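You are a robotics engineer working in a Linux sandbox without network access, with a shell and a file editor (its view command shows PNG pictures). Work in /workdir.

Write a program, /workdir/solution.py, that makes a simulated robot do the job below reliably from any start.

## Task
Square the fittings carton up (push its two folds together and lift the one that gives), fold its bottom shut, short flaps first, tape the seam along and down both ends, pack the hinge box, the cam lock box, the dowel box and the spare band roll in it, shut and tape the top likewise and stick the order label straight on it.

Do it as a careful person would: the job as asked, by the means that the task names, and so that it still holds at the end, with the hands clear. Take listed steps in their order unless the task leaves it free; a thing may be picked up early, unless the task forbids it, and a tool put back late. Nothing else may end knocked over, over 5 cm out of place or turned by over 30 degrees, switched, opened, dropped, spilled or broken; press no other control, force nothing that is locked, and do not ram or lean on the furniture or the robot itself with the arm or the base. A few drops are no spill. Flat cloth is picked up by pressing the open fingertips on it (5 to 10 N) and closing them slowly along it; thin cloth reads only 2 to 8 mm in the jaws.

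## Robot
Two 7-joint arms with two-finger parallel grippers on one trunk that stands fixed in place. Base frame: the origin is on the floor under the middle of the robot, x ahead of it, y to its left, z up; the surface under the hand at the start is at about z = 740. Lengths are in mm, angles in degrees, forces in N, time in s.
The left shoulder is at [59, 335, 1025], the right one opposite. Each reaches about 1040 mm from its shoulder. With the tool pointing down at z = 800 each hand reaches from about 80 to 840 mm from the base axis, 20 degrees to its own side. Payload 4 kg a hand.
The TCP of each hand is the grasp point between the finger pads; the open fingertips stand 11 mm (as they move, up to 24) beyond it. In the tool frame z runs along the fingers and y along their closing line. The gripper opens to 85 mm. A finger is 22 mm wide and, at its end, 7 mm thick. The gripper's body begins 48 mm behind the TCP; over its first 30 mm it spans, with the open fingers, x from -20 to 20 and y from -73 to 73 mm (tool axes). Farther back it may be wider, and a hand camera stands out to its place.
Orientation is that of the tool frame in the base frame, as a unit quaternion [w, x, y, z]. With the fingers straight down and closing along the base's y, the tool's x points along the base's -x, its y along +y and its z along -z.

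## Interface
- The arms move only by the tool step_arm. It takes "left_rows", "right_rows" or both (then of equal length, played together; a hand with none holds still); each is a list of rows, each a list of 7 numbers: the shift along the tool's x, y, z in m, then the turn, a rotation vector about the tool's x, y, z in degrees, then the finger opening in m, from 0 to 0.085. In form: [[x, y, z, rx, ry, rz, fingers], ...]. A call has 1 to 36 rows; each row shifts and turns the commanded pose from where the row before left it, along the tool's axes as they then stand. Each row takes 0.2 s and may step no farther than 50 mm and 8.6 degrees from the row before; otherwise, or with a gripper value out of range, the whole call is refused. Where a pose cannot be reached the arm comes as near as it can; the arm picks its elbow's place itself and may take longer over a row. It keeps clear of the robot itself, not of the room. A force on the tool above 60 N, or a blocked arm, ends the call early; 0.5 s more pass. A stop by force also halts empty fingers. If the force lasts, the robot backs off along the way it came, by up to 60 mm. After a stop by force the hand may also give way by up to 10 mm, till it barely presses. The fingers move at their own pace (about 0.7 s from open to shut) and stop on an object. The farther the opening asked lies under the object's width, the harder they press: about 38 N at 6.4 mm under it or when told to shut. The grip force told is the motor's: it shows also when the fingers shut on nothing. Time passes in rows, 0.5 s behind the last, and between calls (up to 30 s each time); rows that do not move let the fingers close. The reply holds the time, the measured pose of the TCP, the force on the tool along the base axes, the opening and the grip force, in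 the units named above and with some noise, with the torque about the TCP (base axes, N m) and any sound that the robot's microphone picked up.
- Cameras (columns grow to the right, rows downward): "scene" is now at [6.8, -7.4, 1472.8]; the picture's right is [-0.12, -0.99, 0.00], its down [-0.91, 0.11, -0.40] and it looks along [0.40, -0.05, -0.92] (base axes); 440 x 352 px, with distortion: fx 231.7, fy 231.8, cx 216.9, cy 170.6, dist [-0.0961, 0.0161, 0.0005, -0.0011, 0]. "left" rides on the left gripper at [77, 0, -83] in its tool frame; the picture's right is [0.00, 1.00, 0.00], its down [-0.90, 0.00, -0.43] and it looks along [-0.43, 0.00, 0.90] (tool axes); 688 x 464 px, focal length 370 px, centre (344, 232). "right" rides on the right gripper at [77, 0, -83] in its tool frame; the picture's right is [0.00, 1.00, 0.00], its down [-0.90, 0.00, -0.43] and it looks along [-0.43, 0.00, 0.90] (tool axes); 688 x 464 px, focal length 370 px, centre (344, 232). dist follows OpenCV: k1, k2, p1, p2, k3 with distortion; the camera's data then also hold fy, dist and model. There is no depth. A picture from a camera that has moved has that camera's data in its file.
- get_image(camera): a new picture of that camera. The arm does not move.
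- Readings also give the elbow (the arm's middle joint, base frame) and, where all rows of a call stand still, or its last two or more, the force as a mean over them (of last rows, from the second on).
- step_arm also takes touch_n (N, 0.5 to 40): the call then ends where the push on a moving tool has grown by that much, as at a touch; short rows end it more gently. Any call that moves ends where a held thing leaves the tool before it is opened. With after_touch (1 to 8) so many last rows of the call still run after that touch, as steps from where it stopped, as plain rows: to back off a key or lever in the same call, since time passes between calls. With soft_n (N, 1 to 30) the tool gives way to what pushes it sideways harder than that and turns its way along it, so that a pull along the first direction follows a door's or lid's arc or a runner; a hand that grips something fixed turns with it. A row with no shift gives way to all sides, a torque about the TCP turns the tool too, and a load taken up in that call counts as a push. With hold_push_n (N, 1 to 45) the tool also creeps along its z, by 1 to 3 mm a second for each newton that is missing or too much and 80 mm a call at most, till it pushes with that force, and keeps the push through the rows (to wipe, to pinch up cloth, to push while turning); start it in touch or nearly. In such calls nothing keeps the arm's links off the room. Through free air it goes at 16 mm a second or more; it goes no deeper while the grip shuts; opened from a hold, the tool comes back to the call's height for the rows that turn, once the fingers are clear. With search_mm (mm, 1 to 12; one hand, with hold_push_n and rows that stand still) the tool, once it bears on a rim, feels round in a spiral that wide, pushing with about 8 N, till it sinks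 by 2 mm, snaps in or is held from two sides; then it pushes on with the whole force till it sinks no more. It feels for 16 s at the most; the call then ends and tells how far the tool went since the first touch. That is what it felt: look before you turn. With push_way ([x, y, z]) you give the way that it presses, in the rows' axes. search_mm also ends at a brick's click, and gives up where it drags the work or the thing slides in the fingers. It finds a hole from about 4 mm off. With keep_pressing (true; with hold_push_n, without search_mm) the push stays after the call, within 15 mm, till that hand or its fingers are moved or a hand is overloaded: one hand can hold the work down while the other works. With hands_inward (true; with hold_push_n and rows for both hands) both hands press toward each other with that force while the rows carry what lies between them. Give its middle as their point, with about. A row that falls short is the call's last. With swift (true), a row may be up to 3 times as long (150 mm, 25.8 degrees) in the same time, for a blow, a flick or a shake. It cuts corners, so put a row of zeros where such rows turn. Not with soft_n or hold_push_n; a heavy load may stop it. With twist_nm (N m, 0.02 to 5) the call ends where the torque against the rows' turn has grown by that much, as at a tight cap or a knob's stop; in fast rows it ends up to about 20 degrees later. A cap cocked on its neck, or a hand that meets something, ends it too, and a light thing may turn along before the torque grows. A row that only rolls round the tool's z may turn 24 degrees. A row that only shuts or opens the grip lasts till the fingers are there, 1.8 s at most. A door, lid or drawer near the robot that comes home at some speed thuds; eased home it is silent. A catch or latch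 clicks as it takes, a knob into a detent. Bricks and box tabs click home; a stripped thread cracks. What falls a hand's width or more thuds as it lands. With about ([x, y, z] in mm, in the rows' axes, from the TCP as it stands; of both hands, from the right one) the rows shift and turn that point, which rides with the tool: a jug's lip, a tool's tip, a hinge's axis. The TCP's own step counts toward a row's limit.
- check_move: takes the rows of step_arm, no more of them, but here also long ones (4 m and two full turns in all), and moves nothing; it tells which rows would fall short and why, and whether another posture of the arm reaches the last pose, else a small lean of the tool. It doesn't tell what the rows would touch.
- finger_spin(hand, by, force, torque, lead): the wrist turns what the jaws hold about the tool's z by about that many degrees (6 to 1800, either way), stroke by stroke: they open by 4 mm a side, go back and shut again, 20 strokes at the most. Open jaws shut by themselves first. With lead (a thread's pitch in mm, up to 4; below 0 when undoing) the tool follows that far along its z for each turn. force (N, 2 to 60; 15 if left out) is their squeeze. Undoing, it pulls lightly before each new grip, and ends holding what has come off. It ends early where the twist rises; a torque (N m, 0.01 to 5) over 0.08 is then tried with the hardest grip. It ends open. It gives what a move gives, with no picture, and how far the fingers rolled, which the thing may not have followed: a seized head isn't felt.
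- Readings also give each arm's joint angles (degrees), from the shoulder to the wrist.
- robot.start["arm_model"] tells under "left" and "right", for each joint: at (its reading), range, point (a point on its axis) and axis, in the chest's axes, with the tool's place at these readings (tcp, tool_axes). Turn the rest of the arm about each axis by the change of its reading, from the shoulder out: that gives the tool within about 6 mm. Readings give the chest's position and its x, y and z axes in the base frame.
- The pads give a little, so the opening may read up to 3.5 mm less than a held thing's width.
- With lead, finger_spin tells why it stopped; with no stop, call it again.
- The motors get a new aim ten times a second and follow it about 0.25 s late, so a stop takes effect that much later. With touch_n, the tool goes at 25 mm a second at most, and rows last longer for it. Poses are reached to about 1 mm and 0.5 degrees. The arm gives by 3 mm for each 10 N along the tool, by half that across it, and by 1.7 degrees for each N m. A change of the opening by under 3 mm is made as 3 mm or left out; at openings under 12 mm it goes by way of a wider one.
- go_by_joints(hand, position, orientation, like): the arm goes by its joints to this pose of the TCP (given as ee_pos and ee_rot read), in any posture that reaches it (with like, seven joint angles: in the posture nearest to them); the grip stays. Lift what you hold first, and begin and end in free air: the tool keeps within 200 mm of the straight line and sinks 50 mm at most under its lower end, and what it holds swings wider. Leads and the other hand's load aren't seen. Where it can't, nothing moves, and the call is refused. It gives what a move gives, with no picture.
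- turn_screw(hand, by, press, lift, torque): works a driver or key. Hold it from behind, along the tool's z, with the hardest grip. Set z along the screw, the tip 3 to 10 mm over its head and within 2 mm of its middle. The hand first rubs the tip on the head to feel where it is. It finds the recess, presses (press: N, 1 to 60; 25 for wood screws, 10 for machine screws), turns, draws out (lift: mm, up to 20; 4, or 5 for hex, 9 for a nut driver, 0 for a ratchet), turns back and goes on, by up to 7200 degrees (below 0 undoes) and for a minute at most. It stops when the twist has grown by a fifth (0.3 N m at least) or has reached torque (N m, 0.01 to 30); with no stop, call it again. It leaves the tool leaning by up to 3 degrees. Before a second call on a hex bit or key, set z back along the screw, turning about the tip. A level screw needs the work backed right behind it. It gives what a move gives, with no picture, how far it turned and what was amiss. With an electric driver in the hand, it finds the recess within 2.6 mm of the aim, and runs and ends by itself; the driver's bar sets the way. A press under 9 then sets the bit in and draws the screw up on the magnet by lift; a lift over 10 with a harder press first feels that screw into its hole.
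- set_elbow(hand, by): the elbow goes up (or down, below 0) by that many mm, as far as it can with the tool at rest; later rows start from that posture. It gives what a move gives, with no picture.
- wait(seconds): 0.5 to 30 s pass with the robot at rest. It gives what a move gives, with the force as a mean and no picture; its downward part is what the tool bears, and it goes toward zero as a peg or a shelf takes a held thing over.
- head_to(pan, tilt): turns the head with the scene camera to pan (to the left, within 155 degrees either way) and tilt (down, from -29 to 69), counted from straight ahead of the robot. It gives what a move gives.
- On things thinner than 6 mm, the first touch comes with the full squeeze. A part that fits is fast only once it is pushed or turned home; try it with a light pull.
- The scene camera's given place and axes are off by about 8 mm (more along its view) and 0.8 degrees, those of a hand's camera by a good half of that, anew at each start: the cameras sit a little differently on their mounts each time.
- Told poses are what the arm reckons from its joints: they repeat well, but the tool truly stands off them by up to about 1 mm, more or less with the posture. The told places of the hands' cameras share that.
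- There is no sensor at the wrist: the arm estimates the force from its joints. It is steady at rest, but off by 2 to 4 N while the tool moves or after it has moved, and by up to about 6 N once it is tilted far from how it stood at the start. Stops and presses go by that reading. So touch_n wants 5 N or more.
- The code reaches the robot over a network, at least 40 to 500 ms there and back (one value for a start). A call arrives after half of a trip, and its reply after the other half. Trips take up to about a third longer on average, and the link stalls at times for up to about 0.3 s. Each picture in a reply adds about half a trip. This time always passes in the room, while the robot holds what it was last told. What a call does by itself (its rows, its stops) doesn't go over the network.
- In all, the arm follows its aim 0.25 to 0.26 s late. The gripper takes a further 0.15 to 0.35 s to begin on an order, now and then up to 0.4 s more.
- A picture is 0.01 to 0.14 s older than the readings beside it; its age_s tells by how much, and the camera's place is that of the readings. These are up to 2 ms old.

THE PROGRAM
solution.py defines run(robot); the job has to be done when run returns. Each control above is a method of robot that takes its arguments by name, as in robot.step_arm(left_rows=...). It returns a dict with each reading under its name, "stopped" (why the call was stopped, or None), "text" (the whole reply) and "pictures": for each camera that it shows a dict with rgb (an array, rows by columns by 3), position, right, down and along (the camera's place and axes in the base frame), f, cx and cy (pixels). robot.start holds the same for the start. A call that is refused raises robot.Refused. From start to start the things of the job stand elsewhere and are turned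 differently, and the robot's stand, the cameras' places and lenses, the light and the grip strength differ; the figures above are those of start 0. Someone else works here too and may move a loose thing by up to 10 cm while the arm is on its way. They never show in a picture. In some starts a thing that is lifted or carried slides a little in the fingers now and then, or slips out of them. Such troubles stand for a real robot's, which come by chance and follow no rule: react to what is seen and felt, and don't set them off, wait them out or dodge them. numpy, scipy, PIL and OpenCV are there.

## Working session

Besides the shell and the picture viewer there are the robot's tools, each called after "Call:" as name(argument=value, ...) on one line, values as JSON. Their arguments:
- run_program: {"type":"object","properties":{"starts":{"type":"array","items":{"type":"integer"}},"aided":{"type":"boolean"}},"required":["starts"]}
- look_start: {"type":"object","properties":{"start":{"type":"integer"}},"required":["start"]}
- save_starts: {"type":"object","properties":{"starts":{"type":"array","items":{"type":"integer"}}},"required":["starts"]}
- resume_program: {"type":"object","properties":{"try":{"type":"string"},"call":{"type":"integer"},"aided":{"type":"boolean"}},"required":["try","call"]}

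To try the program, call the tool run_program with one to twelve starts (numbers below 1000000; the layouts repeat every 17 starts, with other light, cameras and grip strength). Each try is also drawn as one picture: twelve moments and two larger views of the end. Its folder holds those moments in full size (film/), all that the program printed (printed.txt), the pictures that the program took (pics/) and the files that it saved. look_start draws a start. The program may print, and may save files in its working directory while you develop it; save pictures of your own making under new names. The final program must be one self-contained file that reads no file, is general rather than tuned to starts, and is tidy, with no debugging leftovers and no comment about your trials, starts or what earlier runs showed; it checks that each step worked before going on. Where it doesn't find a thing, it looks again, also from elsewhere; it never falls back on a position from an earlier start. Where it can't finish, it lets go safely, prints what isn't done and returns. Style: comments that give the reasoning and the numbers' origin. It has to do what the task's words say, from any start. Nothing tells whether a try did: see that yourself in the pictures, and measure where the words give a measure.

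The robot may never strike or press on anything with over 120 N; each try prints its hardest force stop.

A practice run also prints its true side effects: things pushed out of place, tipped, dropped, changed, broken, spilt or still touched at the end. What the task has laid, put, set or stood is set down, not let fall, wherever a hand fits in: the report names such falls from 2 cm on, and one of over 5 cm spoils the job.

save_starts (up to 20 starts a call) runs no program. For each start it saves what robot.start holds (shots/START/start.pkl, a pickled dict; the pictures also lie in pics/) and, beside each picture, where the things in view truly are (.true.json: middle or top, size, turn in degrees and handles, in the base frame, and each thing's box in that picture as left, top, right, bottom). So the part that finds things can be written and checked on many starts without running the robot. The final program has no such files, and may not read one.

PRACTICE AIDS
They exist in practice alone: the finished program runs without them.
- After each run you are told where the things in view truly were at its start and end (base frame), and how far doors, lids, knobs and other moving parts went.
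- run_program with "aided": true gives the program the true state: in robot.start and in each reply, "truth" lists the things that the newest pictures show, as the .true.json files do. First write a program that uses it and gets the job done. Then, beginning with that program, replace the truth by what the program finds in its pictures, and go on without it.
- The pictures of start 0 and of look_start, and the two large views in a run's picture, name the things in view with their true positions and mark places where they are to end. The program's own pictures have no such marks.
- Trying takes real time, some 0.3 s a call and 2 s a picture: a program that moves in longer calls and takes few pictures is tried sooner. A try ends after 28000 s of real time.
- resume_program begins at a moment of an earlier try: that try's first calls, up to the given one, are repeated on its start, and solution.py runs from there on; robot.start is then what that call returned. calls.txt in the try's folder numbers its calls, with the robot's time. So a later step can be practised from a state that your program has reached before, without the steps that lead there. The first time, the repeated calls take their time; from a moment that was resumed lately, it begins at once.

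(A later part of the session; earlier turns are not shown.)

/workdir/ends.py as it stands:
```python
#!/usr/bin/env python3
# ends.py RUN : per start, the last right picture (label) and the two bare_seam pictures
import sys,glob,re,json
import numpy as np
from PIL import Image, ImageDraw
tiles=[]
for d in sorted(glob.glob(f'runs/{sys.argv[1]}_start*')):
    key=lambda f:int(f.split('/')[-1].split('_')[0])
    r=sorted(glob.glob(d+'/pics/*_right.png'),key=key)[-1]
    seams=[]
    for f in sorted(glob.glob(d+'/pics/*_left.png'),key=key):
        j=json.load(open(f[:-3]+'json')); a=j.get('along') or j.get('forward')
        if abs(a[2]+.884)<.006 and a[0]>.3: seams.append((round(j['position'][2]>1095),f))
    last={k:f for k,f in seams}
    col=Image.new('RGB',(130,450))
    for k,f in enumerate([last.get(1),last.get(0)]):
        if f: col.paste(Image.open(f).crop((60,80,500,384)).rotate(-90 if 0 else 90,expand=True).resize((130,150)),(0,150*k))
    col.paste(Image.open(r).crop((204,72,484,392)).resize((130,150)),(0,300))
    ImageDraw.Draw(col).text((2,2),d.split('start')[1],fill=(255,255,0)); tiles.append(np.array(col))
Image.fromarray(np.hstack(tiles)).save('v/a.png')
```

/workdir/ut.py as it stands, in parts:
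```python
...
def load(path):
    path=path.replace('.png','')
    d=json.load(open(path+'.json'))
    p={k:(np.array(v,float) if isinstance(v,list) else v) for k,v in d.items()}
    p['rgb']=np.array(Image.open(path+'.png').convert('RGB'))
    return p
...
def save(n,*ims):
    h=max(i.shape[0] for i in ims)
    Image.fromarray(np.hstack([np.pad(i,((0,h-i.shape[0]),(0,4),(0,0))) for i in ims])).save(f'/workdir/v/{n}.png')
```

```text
truly, at the end (base frame, mm): fittings carton middle [610.0, 253.0, 790.0], turned -15.0 degrees; order label middle [600.0, 220.0, 840.0], turned -106.0 degrees; order label dispenser middle [535.0, -339.0, 777.0], turned -114.0 degrees; fittings carton left top flap middle [516.0, 197.0, 834.0], turned to 90.0 degrees (shut 90.0, open 0.0); fittings carton front top flap middle [600.0, 216.0, 838.0], turned to 90.3 degrees (shut 90.0, open 0.0); fittings carton left wall middle [480.0, 208.0, 790.0], turned to 91.4 degrees (shut 90.0, open 0.0); fittings carton back top flap middle [576.0, 142.0, 838.0], turned to 90.2 degrees (shut 90.0, open 0.0); red tape gun middle [560.0, -133.0, 769.0], turned 7.0 degrees; fittings carton back wall middle [566.0, 106.0, 790.0], turned to 88.6 degrees (shut 90.0, open 0.0); fittings carton right wall middle [696.0, 150.0, 790.0], turned to 91.4 degrees (shut 90.0, open 0.0)
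truly, parts that move: fittings carton left bottom flap turns from 90 (shut) to 0 (open) degrees: 0 at the start, 0 to 121.9 on the way, 89.7 at the end; fittings carton front bottom flap turns from 90 (shut) to 0 (open) degrees: 0 at the start, 0 to 90.5 on the way, 90 at the end; fittings carton back bottom flap turns from 90 (shut) to 0 (open) degrees: 0 at the start, -0.1 to 90.3 on the way, 90 at the end; fittings carton left wall turns from 90 (shut) to 0 (open) degrees: 2 at the start, 2 to 135 on the way, 91.4 at the end; fittings carton left top flap turns from 90 (shut) to 0 (open) degrees: 0 at the start, 0 to 126.7 on the way, 90 at the end; fittings carton front top flap turns from 90 (shut) to 0 (open) degrees: 0 at the start, -1.1 to 90.3 on the way, 90.3 at the end; fittings carton back wall turns from 90 (shut) to 0 (open) degrees: 178 at the start, 45 to 178 on the way, 88.6 at the end; fittings carton back top flap turns from 90 (shut) to 0 (open) degrees: 0 at the start, -0.9 to 90.5 on the way, 90.2 at the end
The carton is packed, taped and labelled.

start 223: the program ran to its end; ended at 1374 s after 582 calls; force stops 0; side effects: none; picture: runs/068_start223/film.png
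truly, at the start (base frame, mm): fittings carton middle [661.0, 174.0, 742.0], turned -95.0 degrees; hinge box middle [649.0, 375.0, 757.0], turned -96.0 degrees; fittings carton inside top [619.0, 178.0, 818.0], turned -95.0 degrees; cam lock box middle [791.0, 460.0, 755.0], turned 112.0 degrees; dowel box middle [611.0, 512.0, 756.0], turned -57.0 degrees; spare band roll middle [550.0, 367.0, 751.0], turned 25.0 degrees; order label middle [584.0, -328.0, 815.0], turned -91.0 degrees; fittings carton left bottom flap middle [582.0, 216.0, 748.0], turned to 0.0 degrees (shut 90.0, open 0.0); fittings carton back bottom flap middle [563.0, 32.0, 751.0], turned to 0.0 degrees (shut 90.0, open 0.0); fittings carton front bottom flap middle [575.0, 182.0, 742.0], turned to 0.0 degrees (shut 90.0, open 0.0); fittings carton left wall middle [664.0, 209.0, 748.0], turned to 2.0 degrees (shut 90.0, open 0.0); fittings carton back wall middle [649.0, 25.0, 751.0], turned to 178.0 degrees (shut 90.0, open 0.0); red tape gun middle [650.0, -158.0, 769.0], turned -7.0 degrees; fittings carton left top flap middle [746.0, 203.0, 748.0], turned to 0.0 degrees (shut 90.0, open 0.0)
truly, at the end (base frame, mm): fittings carton middle [643.0, 234.0, 790.0], turned -15.0 degrees; order label middle [637.0, 201.0, 840.0], turned -105.0 degrees; fittings carton left top flap middle [553.0, 179.0, 834.0], turned to 90.0 degrees (shut 90.0, open 0.0); order label dispenser middle [634.0, -329.0, 777.0], turned -91.0 degrees; fittings carton front top flap middle [633.0, 197.0, 838.0], turned to 90.3 degrees (shut 90.0, open 0.0); fittings carton left wall middle [516.0, 188.0, 790.0], turned to 89.3 degrees (shut 90.0, open 0.0); fittings carton back top flap middle [615.0, 122.0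, 838.0], turned to 90.2 degrees (shut 90.0, open 0.0); red tape gun middle [653.0, -158.0, 769.0], turned -7.0 degrees; fittings carton back wall middle [605.0, 85.0, 790.0], turned to 90.7 degrees (shut 90.0, open 0.0)
truly, parts that move: fittings carton left bottom flap turns from 90 (shut) to 0 (open) degrees: 0 at the start, 0 to 136.7 on the way, 89.7 at the end; fittings carton back bottom flap turns from 90 (shut) to 0 (open) degrees: 0 at the start, 0 to 90.3 on the way, 90 at the end; fittings carton front bottom flap turns from 90 (shut) to 0 (open) degrees: 0 at the start, 0 to 90.6 on the way, 90 at the end; fittings carton left wall turns from 90 (shut) to 0 (open) degrees: 2 at the start, 2 to 135 on the way, 89.3 at the end; fittings carton back wall turns from 90 (shut) to 0 (open) degrees: 178 at the start, 45 to 178 on the way, 90.7 at the end; fittings carton left top flap turns from 90 (shut) to 0 (open) degrees: 0 at the start, 0 to 128.2 on the way, 90 at the end; fittings carton back top flap turns from 90 (shut) to 0 (open) degrees: 0 at the start, -0.8 to 90.6 on the way, 90.2 at the end; fittings carton front top flap turns from 90 (shut) to 0 (open) degrees: 0 at the start, -1.2 to 90.4 on the way, 90.3 at the end
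The carton is packed, taped and labelled.

start 224: the program ran to its end; ended at 1561 s after 661 calls; force stops 0; side effects: none; picture: runs/068_start224/film.png
truly, at the start (base frame, mm): fittings carton middle [543.0, 94.0, 742.0], turned -115.0 degrees; hinge box middle [621.0, 279.0, 757.0], turned -155.0 degrees; fittings carton inside top [505.0, 112.0, 818.0], turned -115.0 degrees; cam lock box middle [577.0, 385.0, 755.0], turned 93.0 degrees; dowel box middle [428.0, 321.0, 756.0], turned -18.0 degrees; spare band roll middle [471.0, 446.0, 751.0], turned -24.0 degrees; order label middle [438.0, -446.0, 815.0], turned -92.0 degrees; fittings carton back wall middle [480.0, -42.0, 751.0], turned to 178.0 degrees (shut 90.0, open 0.0); fittings carton back bottom flap middle [402.0, -6.0, 751.0], turned to 0.0 degrees (shut 90.0, open 0.0); fittings carton back top flap middle [559.0, -78.0, 751.0], turned to 0.0 degrees (shut 90.0, open 0.0); fittings carton left bottom flap middle [483.0, 161.0, 748.0], turned to 0.0 degrees (shut 90.0, open 0.0); red tape gun middle [568.0, -270.0, 769.0], turned 15.0 degrees; fittings carton front bottom flap middle [464.0, 130.0, 742.0], turned to 0.0 degrees (shut 90.0, open 0.0); fittings carton left wall middle [558.0, 126.0, 748.0], turned to 2.0 degrees (shut 90.0, open 0.0); fittings carton front top flap middle [621.0, 58.0, 742.0], turned to 0.0 degrees (shut 90.0, open 0.0); fittings carton left top flap middle [632.0, 92.0, 748.0], turned to 0.0 degrees (shut 90.0, open 0.0)
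truly, at the end (base frame, mm): fittings carton middle [556.0, 256.0, 790.0], turned -10.0 degrees; order label middle [550.0, 222.0, 840.0], turned -100.0 degrees; fittings carton front top flap middle [549.0, 218.0, 838.0], turned to 90.3 degrees (shut 90.0, open 0.0); fittings carton left top flap middle [470.0, 193.0, 834.0], turned to 90.0 degrees (shut 90.0, open 0.0); order label dispenser middle [489.0, -448.0, 777.0], turned -92.0 degrees; fittings carton back top flap middle [535.0, 142.0, 838.0], turned to 90.2 degrees (shut 90.0, open 0.0); fittings carton left wall middle [432.0, 200.0, 790.0], turned to 90.0 degrees (shut 90.0, open 0.0); red tape gun middle [569.0, -268.0, 769.0], turned 14.0 degrees; fittings carton back wall middle [529.0, 104.0, 790.0], turned to 90.0 degrees (shut 90.0, open 0.0)
truly, parts that move: fittings carton back wall turns from 90 (shut) to 0 (open) degrees: 178 at the start, 45 to 178 on the way, 90 at the end; fittings carton back bottom flap turns from 90 (shut) to 0 (open) degrees: 0 at the start, 0 to 90.3 on the way, 90 at the end; fittings carton back top flap turns from 90 (shut) to 0 (open) degrees: 0 at the start, -1 to 90.6 on the way, 90.2 at the end; fittings carton left bottom flap turns from 90 (shut) to 0 (open) degrees: 0 at the start, 0 to 126.8 on the way, 89.7 at the end; fittings carton front bottom flap turns from 90 (shut) to 0 (open) degrees: 0 at the start, 0 to 90.6 on the way, 90 at the end; fittings carton left wall turns from 90 (shut) to 0 (open) degrees: 2 at the start, 2 to 135 on the way, 90 at the end; fittings carton front top flap turns from 90 (shut) to 0 (open) degrees: 0 at the start, -1.3 to 90.3 on the way, 90.3 at the end; fittings carton left top flap turns from 90 (shut) to 0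 (open) degrees: 0 at the start, 0 to 126.6 on the way, 90 at the end
Trying to tape the bottom: the tape gun slipped out of the fingers.
Trying to tape the top: the tape gun slipped out of the fingers.
The carton is packed, taped and labelled.

start 225: the program ran to its end; ended at 1316 s after 498 calls; force stops 0; side effects: none; picture: runs/068_start225/film.png
truly, at the start (base frame, mm): fittings carton middle [629.0, 211.0, 742.0], turned -83.0 degrees; hinge box middle [844.0, 366.0, 757.0], turned -37.0 degrees; fittings carton inside top [587.0, 206.0, 818.0], turned -83.0 degrees; cam lock box middle [747.0, 531.0, 755.0], turned 127.0 degrees; dowel box middle [624.0, 387.0, 756.0], turned -2.0 degrees; spare band roll middle [651.0, 558.0, 751.0], turned 14.0 degrees; order label middle [643.0, -290.0, 815.0], turned -121.0 degrees; fittings carton left bottom flap middle [543.0, 236.0, 748.0], turned to 0.0 degrees (shut 90.0, open 0.0); fittings carton left wall middle [625.0, 246.0, 748.0], turned to 2.0 degrees (shut 90.0, open 0.0); fittings carton front bottom flap middle [544.0, 201.0, 742.0], turned to 0.0 degrees (shut 90.0, open 0.0); fittings carton back bottom flap middle [561.0, 52.0, 751.0], turned to 0.0 degrees (shut 90.0, open 0.0); fittings carton right bottom flap middle [569.0, 18.0, 744.0], turned to -0.0 degrees (shut 90.0, open 0.0); fittings carton left top flap middle [707.0, 256.0, 748.0], turned to 0.0 degrees (shut 90.0, open 0.0); fittings carton front top flap middle [715.0, 221.0, 742.0], turned to 0.0 degrees (shut 90.0, open 0.0); fittings carton back wall middle [647.0, 62.0, 751.0], turned to 178.0 degrees (shut 90.0, open 0.0)
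truly, at the end (base frame, mm): fittings carton middle [649.0, 214.0, 790.0], turned -15.0 degrees; order label middle [643.0, 183.0, 840.0], turned -107.0 degrees; order label dispenser middle [686.0, -316.0, 777.0], turned -121.0 degrees; fittings carton left top flap middle [558.0, 159.0, 834.0], turned to 90.0 degrees (shut 90.0, open 0.0); fittings carton front top flap middle [640.0, 177.0, 838.0], turned to 90.3 degrees (shut 90.0, open 0.0); fittings carton left wall middle [521.0, 169.0, 790.0], turned to 90.2 degrees (shut 90.0, open 0.0); fittings carton back top flap middle [619.0, 103.0, 838.0], turned to 90.2 degrees (shut 90.0, open 0.0); red tape gun middle [713.0, -132.0, 769.0], turned -5.0 degrees
truly, parts that move: fittings carton left bottom flap turns from 90 (shut) to 0 (open) degrees: 0 at the start, 0 to 123.3 on the way, 89.7 at the end; fittings carton left wall turns from 90 (shut) to 0 (open) degrees: 2 at the start, 2 to 135 on the way, 90.2 at the end; fittings carton front bottom flap turns from 90 (shut) to 0 (open) degrees: 0 at the start, 0 to 90.6 on the way, 90 at the end; fittings carton back bottom flap turns from 90 (shut) to 0 (open) degrees: 0 at the start, 0 to 90.3 on the way, 90 at the end; fittings carton right bottom flap turns from 90 (shut) to 0 (open) degrees: -0 at the start, -0 to 126.6 on the way, 89.7 at the end; fittings carton left top flap turns from 90 (shut) to 0 (open) degrees: 0 at the start, 0 to 125.9 on the way, 90 at the end; fittings carton front top flap turns from 90 (shut) to 0 (open) degrees: 0 at the start, -1.3 to 90.3 on the way, 90.3 at the end; fittings carton back wall turns from 90 (shut) to 0 (open) degrees: 178 at the start, 45 to 178 on the way, 89.8 at the end
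The carton is packed, taped and labelled.

start 226: the program ran to its end; ended at 1280 s after 524 calls; force stops 0; side effects: none; picture: runs/068_start226/film.png
truly, at the start (base frame, mm): fittings carton middle [515.0, 65.0, 742.0], turned -90.0 degrees; hinge box middle [670.0, 341.0, 757.0], turned -20.0 degrees; fittings carton inside top [473.0, 65.0, 818.0], turned -90.0 degrees; cam lock box middle [541.0, 293.0, 755.0], turned 177.0 degrees; dowel box middle [457.0, 289.0, 756.0], turned 104.0 degrees; spare band roll middle [473.0, 387.0, 751.0], turned -56.0 degrees; order label middle [552.0, -450.0, 815.0], turned -90.0 degrees; fittings carton back bottom flap middle [429.0, -85.0, 751.0], turned to 0.0 degrees (shut 90.0, open 0.0); fittings carton back wall middle [515.0, -85.0, 751.0], turned to 178.0 degrees (shut 90.0, open 0.0); fittings carton back top flap middle [601.0, -85.0, 751.0], turned to 0.0 degrees (shut 90.0, open 0.0); fittings carton front bottom flap middle [429.0, 65.0, 742.0], turned to 0.0 degrees (shut 90.0, open 0.0); fittings carton left bottom flap middle [433.0, 100.0, 748.0], turned to 0.0 degrees (shut 90.0, open 0.0); fittings carton left wall middle [515.0, 100.0, 748.0], turned to 2.0 degrees (shut 90.0, open 0.0); fittings carton front top flap middle [601.0, 65.0, 742.0], turned to 0.0 degrees (shut 90.0, open 0.0); fittings carton left top flap middle [597.0, 100.0, 748.0], turned to 0.0 degrees (shut 90.0, open 0.0); red tape gun middle [538.0, -295.0, 769.0], turned 0.0 degrees
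truly, at the end (base frame, mm): fittings carton middle [544.0, 255.0, 790.0], turned -10.0 degrees; order label middle [540.0, 223.0, 840.0], turned -101.0 degrees; fittings carton front top flap middle [538.0, 217.0, 838.0], turned to 90.3 degrees (shut 90.0, open 0.0); fittings carton left top flap middle [459.0, 192.0, 834.0], turned to 90.0 degrees (shut 90.0, open 0.0); fittings carton back top flap middle [525.0, 141.0, 838.0], turned to 90.2 degrees (shut 90.0, open 0.0); order label dispenser middle [602.0, -450.0, 777.0], turned -90.0 degrees; red tape gun middle [539.0, -295.0, 769.0], turned 0.0 degrees; fittings carton left wall middle [421.0, 198.0, 790.0], turned to 90.0 degrees (shut 90.0, open 0.0); fittings carton back wall middle [518.0, 103.0, 790.0], turned to 90.0 degrees (shut 90.0, open 0.0)
truly, parts that move: fittings carton back bottom flap turns from 90 (shut) to 0 (open) degrees: 0 at the start, 0 to 90.3 on the way, 90 at the end; fittings carton back wall turns from 90 (shut) to 0 (open) degrees: 178 at the start, 45 to 178 on the way, 90 at the end; fittings carton back top flap turns from 90 (shut) to 0 (open) degrees: 0 at the start, -0.6 to 90.7 on the way, 90.2 at the end; fittings carton front bottom flap turns from 90 (shut) to 0 (open) degrees: 0 at the start, 0 to 90.6 on the way, 90 at the end; fittings carton left bottom flap turns from 90 (shut) to 0 (open) degrees: 0 at the start, 0 to 131 on the way, 89.7 at the end; fittings carton left wall turns from 90 (shut) to 0 (open) degrees: 2 at the start, 2 to 135 on the way, 90 at the end; fittings carton front top flap turns from 90 (shut) to 0 (open) degrees: 0 at the start, -1.3 to 90.3 on the way, 90.3 at the end; fittings carton left top flap turns from 90 (shut) to 0 (open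) degrees: 0 at the start, 0 to 127.2 on the way, 90 at the end
The carton is packed, taped and labelled.

start 227: the program ran to its end; ended at 1612 s after 642 calls; force stops 0; side effects: none; picture: runs/068_start227/film.png
truly, at the start (base frame, mm): fittings carton middle [622.0, 161.0, 742.0], turned -85.0 degrees; hinge box middle [733.0, 573.0, 757.0], turned -28.0 degrees; fittings carton inside top [581.0, 158.0, 818.0], turned -85.0 degrees; cam lock box middle [801.0, 186.0, 755.0], turned 51.0 degrees; dowel box middle [619.0, 356.0, 756.0], turned -68.0 degrees; spare band roll middle [515.0, 408.0, 751.0], turned 169.0 degrees; order label middle [542.0, -347.0, 815.0], turned -100.0 degrees; fittings carton left bottom flap middle [537.0, 189.0, 748.0], turned to 0.0 degrees (shut 90.0, open 0.0); fittings carton left wall middle [620.0, 196.0, 748.0], turned to 2.0 degrees (shut 90.0, open 0.0); fittings carton left top flap middle [702.0, 203.0, 748.0], turned to 0.0 degrees (shut 90.0, open 0.0); fittings carton front bottom flap middle [536.0, 154.0, 742.0], turned to 0.0 degrees (shut 90.0, open 0.0); fittings carton back bottom flap middle [549.0, 5.0, 751.0], turned to 0.0 degrees (shut 90.0, open 0.0); fittings carton front top flap middle [709.0, 168.0, 742.0], turned to 0.0 degrees (shut 90.0, open 0.0); fittings carton back wall middle [635.0, 12.0, 751.0], turned to 178.0 degrees (shut 90.0, open 0.0); red tape gun middle [610.0, -174.0, 769.0], turned 5.0 degrees
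truly, at the end (base frame, mm): fittings carton middle [614.0, 254.0, 790.0], turned -15.0 degrees; order label middle [606.0, 222.0, 840.0], turned -105.0 degrees; fittings carton left top flap middle [522.0, 198.0, 834.0], turned to 90.0 degrees (shut 90.0, open 0.0); fittings carton front top flap middle [604.0, 217.0, 838.0], turned to 90.3 degrees (shut 90.0, open 0.0); order label dispenser middle [591.0, -356.0, 777.0], turned -100.0 degrees; fittings carton left wall middle [485.0, 208.0, 790.0], turned to 90.5 degrees (shut 90.0, open 0.0); fittings carton back top flap middle [583.0, 142.0, 838.0], turned to 90.2 degrees (shut 90.0, open 0.0); red tape gun middle [610.0, -173.0, 769.0], turned 5.0 degrees; fittings carton left bottom flap middle [522.0, 198.0, 745.0], turned to 89.7 degrees (shut 90.0, open 0.0); fittings carton back wall middle [573.0, 105.0, 790.0], turned to 89.5 degrees (shut 90.0, open 0.0)
truly, parts that move: fittings carton left bottom flap turns from 90 (shut) to 0 (open) degrees: 0 at the start, 0 to 127.2 on the way, 89.7 at the end; fittings carton left wall turns from 90 (shut) to 0 (open) degrees: 2 at the start, 2 to 135 on the way, 90.5 at the end; fittings carton left top flap turns from 90 (shut) to 0 (open) degrees: 0 at the start, 0 to 127.6 on the way, 90 at the end; fittings carton front bottom flap turns from 90 (shut) to 0 (open) degrees: 0 at the start, 0 to 90.5 on the way, 90 at the end; fittings carton back bottom flap turns from 90 (shut) to 0 (open) degrees: 0 at the start, 0 to 90.3 on the way, 90 at the end; fittings carton front top flap turns from 90 (shut) to 0 (open) degrees: 0 at the start, -0.8 to 90.3 on the way, 90.3 at the end; fittings carton back wall turns from 90 (shut) to 0 (open) degrees: 178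 at the start, 45 to 178 on the way, 89.5 at the end; fittings carton back top flap turns from 90 (shut) to 0 (open) degrees: 0 at the start, -0.6 to 90.6 on the way, 90.2 at the end
Trying to pack it and fold the short top flaps: the hinge box is not as expected.
Trying to pack it and fold the short top flaps: the cam lock box slipped out of the fingers.
Trying to pack it and fold the short top flaps: the dowel box slipped out of the fingers.
Trying to pack it and fold the short top flaps: the dowel box slipped out of the fingers.
The carton is packed, taped and labelled.
```

```bash
cd /workdir && ./ends.py 068 && ls runs/068_start227 runs/068_start227/film
```

```text
runs/068_start227:
calls.txt
film
film.png
pics
printed.txt
solution.py

runs/068_start227/film:
00_0s.png
01_108s.png
02_209s.png
03_510s.png
04_622s.png
05_806s.png
06_959s.png
07_1025s.png
08_1082s.png
09_1251s.png
10_1396s.png
11_1612s.png
```

View /workdir/v/a.png

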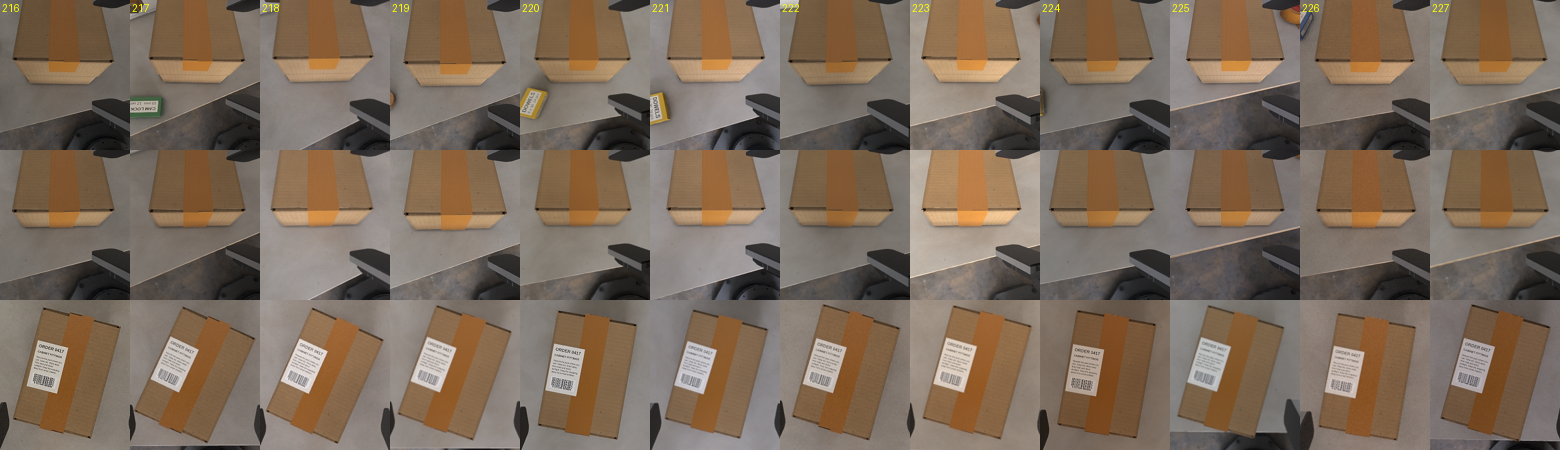

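View /workdir/runs/068_start227/film.png

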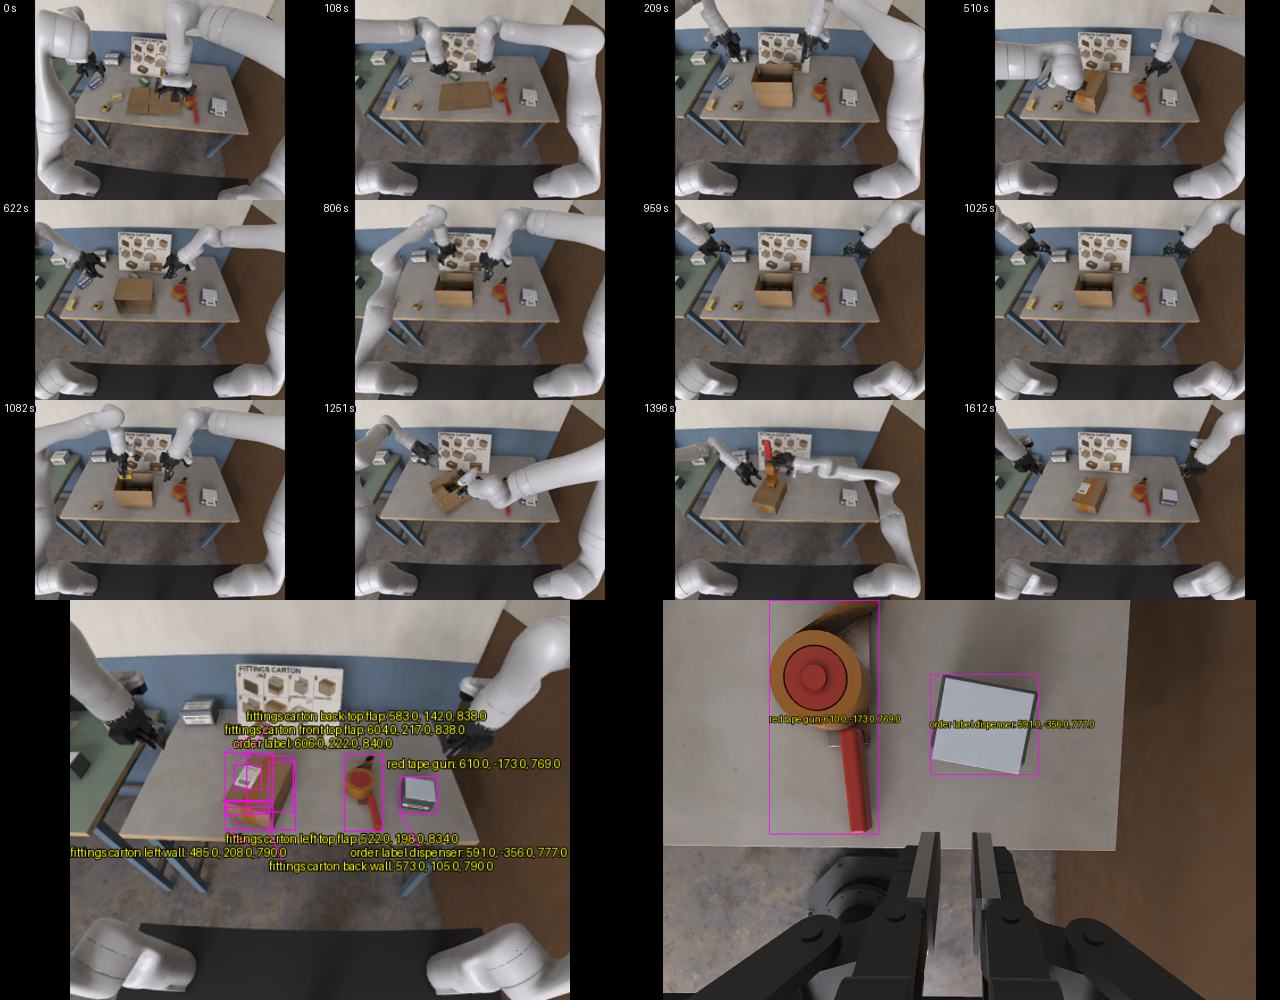

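```bash
cd /workdir && sed -n 1,8p runs/068_start227/calls.txt | cut -c1-220; ls runs/068_start227/pics | wc -l; ls runs/068_start227/pics | tail -8; cat runs/068_start227/pics/$(ls runs/068_start227/pics | grep json | tail -1); grep -n "def " src/skills.py; cat m.py
```

```text
1 1.2 s head_to
2 2.5 s step_arm
3 6.3 s go_by_joints
4 11.4 s go_by_joints
5 17.4 s step_arm
6 20.6 s go_by_joints
7 22.5 s go_by_joints
8 22.8 s get_image
360
656_right.json
656_right.png
668_right.json
668_right.png
669_scene.json
669_scene.png
670_right.json
670_right.png
{"position": [593.9, 177.6, 1170.2], "right": [0.0007, -1.0, -0.0083], "down": [-1.0, -0.0007, 0.0051], "along": [-0.0051, 0.0083, -1.0], "f": 370.1, "cx": 344.0, "cy": 232.0, "age_s": 0.043}5:def park(body, eyes, *hands):
11:def views_from(body, eyes, **poses):
17:def vantages(body, eyes):
25:def find(body, eyes, *names):
34:def look_over(body, eyes, name):
41:def approach(body, eyes, name, hover, *cameras, close=None):
62:def survey(body, eyes):
86:def drag_poses(flat, gap):
92:def drag(body, eyes, goal):
94:    def hover(flat):
107:def fold_poses(flat):
114:def squared(flat):
119:def square_up(body, eyes):
121:    def hover(flat):
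126:    def close(flat):
139:    def poses(angle):
159:def crease_corners(body, box):
162:    def on_top(angle, gap):
182:def wall_pose(hand, place, half, tilt, inner):
197:    def __init__(self, body, start, end, by_ends, flip, inner=()):
219:    def poses(self, gap, part=slice(None)):
222:    def off(self, place, height, wish):
231:    def above(self, place):
234:    def beside(self, index):
239:def carry(body, eyes, end, by_ends=True, flip=False):
241:    def hover(place):
246:    def squeeze(place):
269:def swing(body, eyes, goal):
286:def flap_pose(hinge, inward, angle, R, radius, gap=0):
293:def fold_short_flaps(body, eyes):
296:    def pose(box, hand, angle, gap=0):
301:    def hover(box):
313:def fold_long_flaps(body, eyes):
316:    def hinge(box, hand):
319:    def on_edge(box, angle, gap=0):
325:    def on_face(box, hand, angle, lean, radius, gap=0):
329:    def holding(box, height=0):
332:    def hover(box):
362:def gun_pose(box, u, height, lean):
374:def beside_pose(box):
383:    def __init__(self, quarter=0, pitch=0, back=0):
388:    def pose(self, gun, height=HANDLE_AXIS, pitch=0, roll=0):
393:    def carrying_height(self):
397:    def laying(self, gun, height=0):
405:def hold_shut(body, eyes):
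407:    def pose(box, height=0):
411:    def hover(box):
423:def take_gun(body, eyes):
424:    def hover(gun):
437:def lift_gun(body, eyes, hand, grasp):
446:def gun_slide(eyes):
454:def lay_gun(body, eyes, hand, spot):
480:def tape_seam(body, eyes, box):
485:    def way(*points):
489:    def roll(normal, wanted, *points):
498:    def tape_end(side, u, lean, heights):
511:    def seen_slide():
551:def seam_covered(body, eyes):
553:    def hover(box):
560:    def depth(points):
574:def find_fallen_gun(body, eyes):
590:def table_gap(pose, front):
597:def pick_gun_up(body, eyes):
632:def drag_gun(body, eyes):
637:    def freedom(by):
641:    def poses(way, lean):
645:    def merit(option):
662:def free_gun_spot(body, eyes, hand):
666:    def reach(gun):
669:    def merit(gun):
680:def hand_gun_over(body, eyes, giver):
704:def good_size(eyes, name):
708:def grip_height(size):
713:def pick_poses(body, eyes, name, obstacles):
733:def take_good(body, eyes, name):
734:    def hover(_):
738:    def close(_):
756:def carrying_height(eyes):
761:def footprint(size):
767:def set_aside(body, eyes, zone):
779:    def merit(spot):
805:def pack_pose(box, u, w, lean, height):
811:def watch_pose(body, box):
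816:def put_good(body, eyes):
824:    def hover(box):
829:    def pose(w, lean, height):
857:def label_pose(label, way, tilt, opening=0, back=0):
864:def take_label(body, eyes):
870:    def best_grip(label):
871:        def merit(grip):
877:    def hover(label):
883:    def close(label):
900:def label_place(box):
906:def label_spot(body, box, way):
908:    def merit(goal):
914:def dab_poses(body, label, points):
922:def stick_label(body, eyes, way):
924:    def held(box, height):
927:    def hover(box):
952:def find_label(body, eyes):
954:    def hover(box):
963:def press_label(body, label):
#!/usr/bin/env python3
# montage: m.py out cols scale [r] files...
import sys
from PIL import Image, ImageDraw
out,cols,sc=sys.argv[1],int(sys.argv[2]),float(sys.argv[3])
fs=sys.argv[4:]; r=False
if fs[0]=='r': r=True; fs=fs[1:]
ims=[Image.open(f).convert('RGB') for f in fs]
if r: ims=[i.rotate(180) if 'scene' not in f else i for i,f in zip(ims,fs)]
w=int(max(i.width for i in ims)*sc); h=int(max(i.height for i in ims)*sc)
W=Image.new('RGB',(w*min(cols,len(ims)),h*((len(ims)+cols-1)//cols)))
for k,(i,f) in enumerate(zip(ims,fs)):
    s=min(w/i.width,h/i.height)
    j=i.resize((int(i.width*s),int(i.height*s)),Image.LANCZOS)
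    ImageDraw.Draw(j).text((3,3),f.split('/')[-1][:-4] if cols<9 else '',fill=(255,255,0))
    W.paste(j,(w*(k%cols),h*(k//cols)))
W.save('/workdir/v/'+out+'.png')
```

```bash
cd /workdir && sed -n 286,312p src/skills.py && sed -n 700,856p src/skills.py
```

```text
def flap_pose(hinge, inward, angle, R, radius, gap=0):
    """Fingertips on the outer face of a flap that is folded inward by angle."""
    along, face = cos(angle) * Z + sin(angle) * inward, sin(angle) * Z - cos(angle) * inward
    corner = 10.5 * abs(R[:, 0] @ face) + 6.5 * abs(R[:, 1] @ face)
    return by_tip(hinge + radius * along + (2.5 + corner + gap) * face, R)


def fold_short_flaps(body, eyes):
    """Folds both at once, as one alone would push the carton away. Creased to 130 degrees,
    just short of the goods, they come to rest near 78."""
    def pose(box, hand, angle, gap=0):
        inward = SIDE[hand] * box.facing(-90).u
        hinge = box.at(z=SHORT_HINGE) - (HALF_LENGTH - 1.5) * inward
        return flap_pose(hinge, inward, angle, frame(leaning(inward, 15), -inward), 55, gap)

    def hover(box):
        return {h: [body.arm[h].within_reach(shifted(pose(box, h, 0, 35), 100 * Z)), pose(box, h, 130)] for h in HANDS}

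    box = approach(body, eyes, CARTON, hover, *HANDS, SCENE).facing(-90)
    body.feel(**{h: pose(box, h, 0, 18) for h in HANDS})
    body.move(mm=8, **{h: [pose(box, h, a) for a in range(0, 91, 15)] for h in HANDS})
    stopped = body.move(mm=5, touch=20, **{h: [pose(box, h, a) for a in (105, 118, 130)] for h in HANDS})
    body.wait(CREASE_TIME)
    body.move(mm=8, **{h: [pose(box, h, a) for a in (115, 100, 85, 62)[2 * stopped:]] for h in HANDS})
    body.shift(**{h: 90 * Z - SIDE[h] * 70 * box.u for h in HANDS})


# Where each goes: along the carton, and in the first or second row.
SLOTS = dict(zip(GOODS, ((-47, 0), (55, 0), (-50, 1), (50, 1))))


def good_size(eyes, name):
    return np.ptp(eyes.model[name].solids(*eyes.model[name].values)[0], axis=0)


def grip_height(size):
    """At its top: the fingertips then reach 19 mm down its sides, past the widest part of the roll, and not to the table."""
    return np.clip(size[2], 23, 36)


def pick_poses(body, eyes, name, obstacles):
    """The grip on a good that keeps off the obstacles and that the left arm reaches best, tilted no more than it must.

    Returns its gap to the obstacles, the grip, and a pose over it."""
    good, size = eyes.place[name], good_size(eyes, name)
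    arm, point = body.arm[LEFT], good.but(z=eyes.solids(name)[0][:, 2].min() + grip_height(size)).middle
    away = unit((point - arm.shoulder) * vec(1, 1, 0))
    options = []
    for way in (good.u, -good.u) if size[0] > size[1] + 1 else [heading(a) for a in range(-120, 121, 30)]:
        tilted = [frame(leaning(away, tilt), way) for tilt in range(0, 31, 3)]
        R = next((R for R in tilted if arm.room((point + 55 * Z, R)) > 3), tilted[-1])
        above = arm.within_reach((point + 200 * Z, R, 85))
        strain = body.route(LEFT, above)[0] + 100 * abs(R[2, 1])       # the fingers should close level
        for spare in (26, 14):
            opening = min(85, size[1] + spare)
            gap = min(hand_gap((point + up * Z, R, opening), obstacles) for up in (0, 30, 60, 100))
            options.append((strain - 5 * min(gap, 8) - spare / 2, gap, (point, R, opening), above))
    return min(options, key=lambda option: option[0])[1:]


def take_good(body, eyes, name):
    def hover(_):
        _, grip, above = pick_poses(body, eyes, name, eyes.others(name))
        return {LEFT: [above, grip]}

    def close(_):
        return {LEFT: shifted(pick_poses(body, eyes, name, eyes.others(name))[1], 55 * Z)}

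    approach(body, eyes, name, hover, LEFT, close=close)
    grip = shifted(body.aim[LEFT], -55 * Z)
    body.feel(left=grip)
    expect(body.lag(LEFT)[2] < 5, f'the fingers came down on the {name}')
    # 4 mm under its width is firm and does not dent a box; the roll is up to 3 mm out of round.
    length, width, _ = good_size(eyes, name)
    body.grip(LEFT, width - (7 if length == width else 4))
    body.wait(.5)
    if body.now['left_grip_force'] < 5:
        body.grip(LEFT, grip[2])
        raise Trouble(f'the {name} is not in the fingers')
    body.hold(LEFT, name)
    body.move(left=[shifted(grip[:2], 55 * Z), body.arm[LEFT].within_reach(shifted(grip[:2], carrying_height(eyes) * Z))], mm=25)


def carrying_height(eyes):
    """Just over the other goods, or over the open flaps."""
    return 85 if eyes.model[CARTON] is FLAT else 220


def footprint(size):
    """Points under a good, and under the fingers that take it."""
    grid = np.mgrid[-1:1:9j, -1:1:5j, :1].reshape(3, -1).T
    return grid * size / 2, np.vstack([grid[::2] * (12, 9, 0) + side * (size[1] / 2 + 13) * Y for side in (-1, 1)])


def set_aside(body, eyes, zone):
    """Sets the good that the left hand holds down outside the zone, where it and its neighbours can be taken again.

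    Spots are filled from the front, since there may be only a strip for all four."""
    name, arm = body.carrying[LEFT], body.arm[LEFT]
    eyes.model[name] = eyes.stances[name][0] if len(eyes.model[name].values) else eyes.model[name]
    under, fingers = footprint(good_size(eyes, name))
    things = eyes.others(name)[::2]
    grips = [eyes.place[other].put(footprint(good_size(eyes, other))[1])
             for other in GOODS if other in eyes.place and other != name]
    to_things, to_grips = (KDTree(points[:, :2]) for points in (things, np.vstack([things, *grips])))

    def merit(spot):
        own = spot.put(under)
        gap = min(to_grips.query(own[:, :2])[0].min() - 5, to_things.query(spot.put(fingers)[:, :2])[0].min())
        edge, reach = eyes.room(own).min(), arm.room((spot.at(z=100), frame(-Z, X)))
        return (30 * min(gap, 9) + min(gap, 20) + 3 * min(clearance(zone, own), 15) + 3 * min(edge, 0) + min(edge, 45) / 2
                + min(reach + 90, 0) * 3 + min(reach, 10) / 3 - spot.middle[0] / 15 - abs(spot.yaw) / 20)

    spots = [Place(*spot, TABLE, yaw) for spot in eyes.spots(12, 25) for yaw in (0, 90)
             if spot[1] > eyes.place[CARTON].middle[1] + 150]
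    spots.sort(key=merit)
    for _ in range(3):
        spot = spots[-1]
        eyes.note(name, spot)
        _, (point, R, opening), above = pick_poses(body, eyes, name, things)
        body.fly(left=[arm.within_reach((point + carrying_height(eyes) * Z, R)), (point, R)])
        body.move(left=arm.within_reach((point + 80 * Z, R)))
        if not body.move(left=(point + 12 * Z, R), mm=5, touch=12) and body.lag(LEFT)[2] < 6:
            break
        body.move(left=arm.within_reach((point + 85 * Z, R)))
        spots = [other for other in spots if norm(other.middle - spot.middle) > 70]
    body.move(left=(point, R), mm=5, rest=2)
    del body.carrying[LEFT]
    body.grip(LEFT, opening)
    body.move(left=[(point + 55 * Z, R), above[:2]])


def pack_pose(box, u, w, lean, height):
    """The hand fits between the flaps only with its fingers closing across the carton and its camera toward
    the middle. It is then 136 wide in 150, so it has to lean by a degree for each mm that it goes aside."""
    return box.at(u, w, FLOOR + height - box.middle[2]), frame(leaning(box.w, lean), -np.sign(u) * box.u)


def watch_pose(body, box):
    """The right hand's camera looks into the carton from the right."""
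    return body.arm[RIGHT].within_reach(eye_pose(box.middle + (-60, -270, 300), box.middle, -Y))


def put_good(body, eyes):
    """Sets the good down in its slot. The hand can't get near a long wall,
    so the first row is then pushed up to it with shut fingers."""
    name = body.carrying[LEFT]
    size, (u, row) = good_size(eyes, name), SLOTS[name]
    w, lean = (-19, -15) if row else (13, 10)
    low = grip_height(size) * cos(lean) + size[1] / 2 * abs(sin(lean))

    def hover(box):
        box = box.facing(-90)
        return {LEFT: [body.arm[LEFT].within_reach(pack_pose(box, u, 0, 0, 240)), pack_pose(box, u, 13, 10, 35),
                       pack_pose(box, u, -24, -17, 35)]}

    def pose(w, lean, height):
        return pack_pose(box, u, w, lean, height)

    box = approach(body, eyes, CARTON, hover, RIGHT, SCENE).facing(-90)
    body.move(left=pose(0, 0, 225))
    try:
        body.feel(left=pose(0, 0, max(98, low + 60)))
        # A good that has slipped in may lie in the slot: this one then goes on top of it.
        blocked = body.move(left=pose(w, lean, low + 38), mm=5, deg=3, touch=12)
        for height in (26, 14, 4, 0):
            if not blocked:
                body.move(left=pose(w, lean, low + height), mm=5, rest=2)
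                blocked = height > 4 and body.lag(LEFT)[2] > 8
        del body.carrying[LEFT], eyes.place[name]
        body.grip(LEFT, size[1] + 6)
        body.move(left=pose(w, lean, 72 + 30 * blocked), mm=8)
        if not row and not blocked:
            body.move(left=[(*pose(0, 0, 72), 0), pose(-25, -17, 68)], mm=8, deg=5)
            if not body.move(left=pose(-25, -17, 35), mm=5, touch=12):
                body.move(left=[pose(HALF_WIDTH - 3 - size[1] - 13, 8, 35), pose(0, 0, 40)], mm=5, deg=4)
    finally:
        if body.pose(LEFT)[0][2] < FLOOR + 90:
            body.move(left=pose(0, 0, 90), mm=15, rest=0)
        body.move(left=pose(0, 0, 230), mm=20)


# ---------------------------------------------------------------- the label
```

```bash
cd /workdir && python3 - <<'E'
import glob,json
key=lambda f:int(f.split('/')[-1].split('_')[0])
for f in sorted(glob.glob('runs/068_start218/pics/*_[lr]*.json'),key=key)[-42:]:
    j=json.load(open(f)); print(f.split('/')[-1],[round(v) for v in j['position']],[round(v,2) for v in j['along']])
E
```

```text
265_right.json [803, -134, 1066] [-0.31, 0.88, -0.37]
277_left.json [627, 387, 1074] [0.13, -0.85, -0.51]
278_right.json [628, -190, 1076] [0.14, 0.85, -0.5]
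290_left.json [626, 388, 1030] [0.14, -0.85, -0.51]
291_right.json [628, -190, 1030] [0.14, 0.85, -0.51]
304_left.json [699, 471, 1057] [0.07, -0.43, -0.9]
306_left.json [699, 470, 912] [0.07, -0.43, -0.9]
313_right.json [578, -171, 1090] [0.15, 0.66, -0.73]
332_left.json [390, 363, 1055] [0.43, 0.0, -0.9]
334_left.json [391, 363, 908] [0.43, 0.0, -0.9]
341_right.json [580, -168, 1091] [0.15, 0.66, -0.74]
360_left.json [662, 533, 1054] [-0.43, 0.0, -0.9]
362_left.json [663, 532, 908] [-0.43, 0.0, -0.9]
368_right.json [580, -168, 1092] [0.15, 0.66, -0.74]
383_left.json [508, 397, 1044] [-0.0, 0.43, -0.9]
385_left.json [507, 395, 901] [-0.0, 0.43, -0.9]
392_right.json [580, -168, 1091] [0.15, 0.66, -0.73]
406_left.json [645, 364, 1071] [-0.01, -0.65, -0.76]
407_right.json [635, -159, 1072] [0.01, 0.65, -0.76]
416_left.json [619, 291, 1100] [0.23, -0.38, -0.89]
417_right.json [627, -188, 1022] [0.16, 0.85, -0.5]
429_left.json [793, 290, 1014] [-0.42, -0.8, -0.43]
430_right.json [488, 14, 1100] [0.44, 0.09, -0.89]
443_left.json [620, 110, 1072] [0.11, 0.24, -0.96]
444_right.json [437, -112, 1052] [0.3, 0.65, -0.7]
458_left.json [459, 173, 1044] [0.55, -0.26, -0.79]
459_right.json [503, -135, 1122] [0.26, 0.56, -0.79]
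464_right.json [611, -294, 1101] [-0.43, 0.05, -0.9]
466_right.json [611, -292, 932] [-0.42, 0.04, -0.9]
469_right.json [611, -293, 862] [-0.42, 0.04, -0.9]
474_right.json [750, -64, 982] [0.37, 0.82, 0.43]
476_right.json [735, -59, 911] [0.38, 0.82, 0.43]
504_right.json [612, -290, 1166] [-0.42, 0.03, -0.9]
510_right.json [609, -293, 1101] [-0.43, 0.04, -0.9]
513_left.json [430, 206, 1059] [0.38, -0.26, -0.89]
515_left.json [430, 206, 1059] [0.38, -0.26, -0.89]
519_right.json [672, -457, 1216] [-0.05, 0.08, -1.0]
521_right.json [672, -457, 1217] [-0.05, 0.08, -1.0]
528_right.json [596, -15, 1151] [0.09, 0.41, -0.91]
531_right.json [596, -14, 1151] [0.09, 0.41, -0.91]
543_right.json [613, 98, 1171] [0.0, 0.01, -1.0]
545_right.json [613, 98, 1171] [0.0, 0.01, -1.0]
```

```bash
cd /workdir && cat > inside.py <<'E'
#!/usr/bin/env python3
# inside.py RUN : per start, the last look into the open carton (left camera before the short top flaps are folded)
import sys,glob,json
import numpy as np
from PIL import Image, ImageDraw
key=lambda f:int(f.split('/')[-1].split('_')[0])
tiles=[]
for d in sorted(glob.glob(f'runs/{sys.argv[1]}_start*')):
    pair=[]
    for h,s in (('left',-1),('right',1)):
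        fs=[f for f in sorted(glob.glob(d+f'/pics/*_{h}.png'),key=key) if (a:=json.load(open(f[:-3]+'json'))['along']) and abs(a[2]+.76)<.012 and a[1]*s>.6]
        im=np.array(Image.open(fs[-1]).convert('RGB').crop((234,110,454,350)).resize((190,208)))
        pair.append((255*(im/255)**.55).astype('uint8'))
    t=Image.fromarray(np.hstack(pair)); ImageDraw.Draw(t).text((2,2),d.split('start')[1],fill=(255,0,0)); tiles.append(np.array(t))
while len(tiles)%4: tiles.append(tiles[0]*0)
Image.fromarray(np.vstack([np.hstack(tiles[i:i+4]) for i in range(0,len(tiles),4)])).save('v/a.png')
E
chmod +x inside.py && ./inside.py 068
```

```text
(no output)
```

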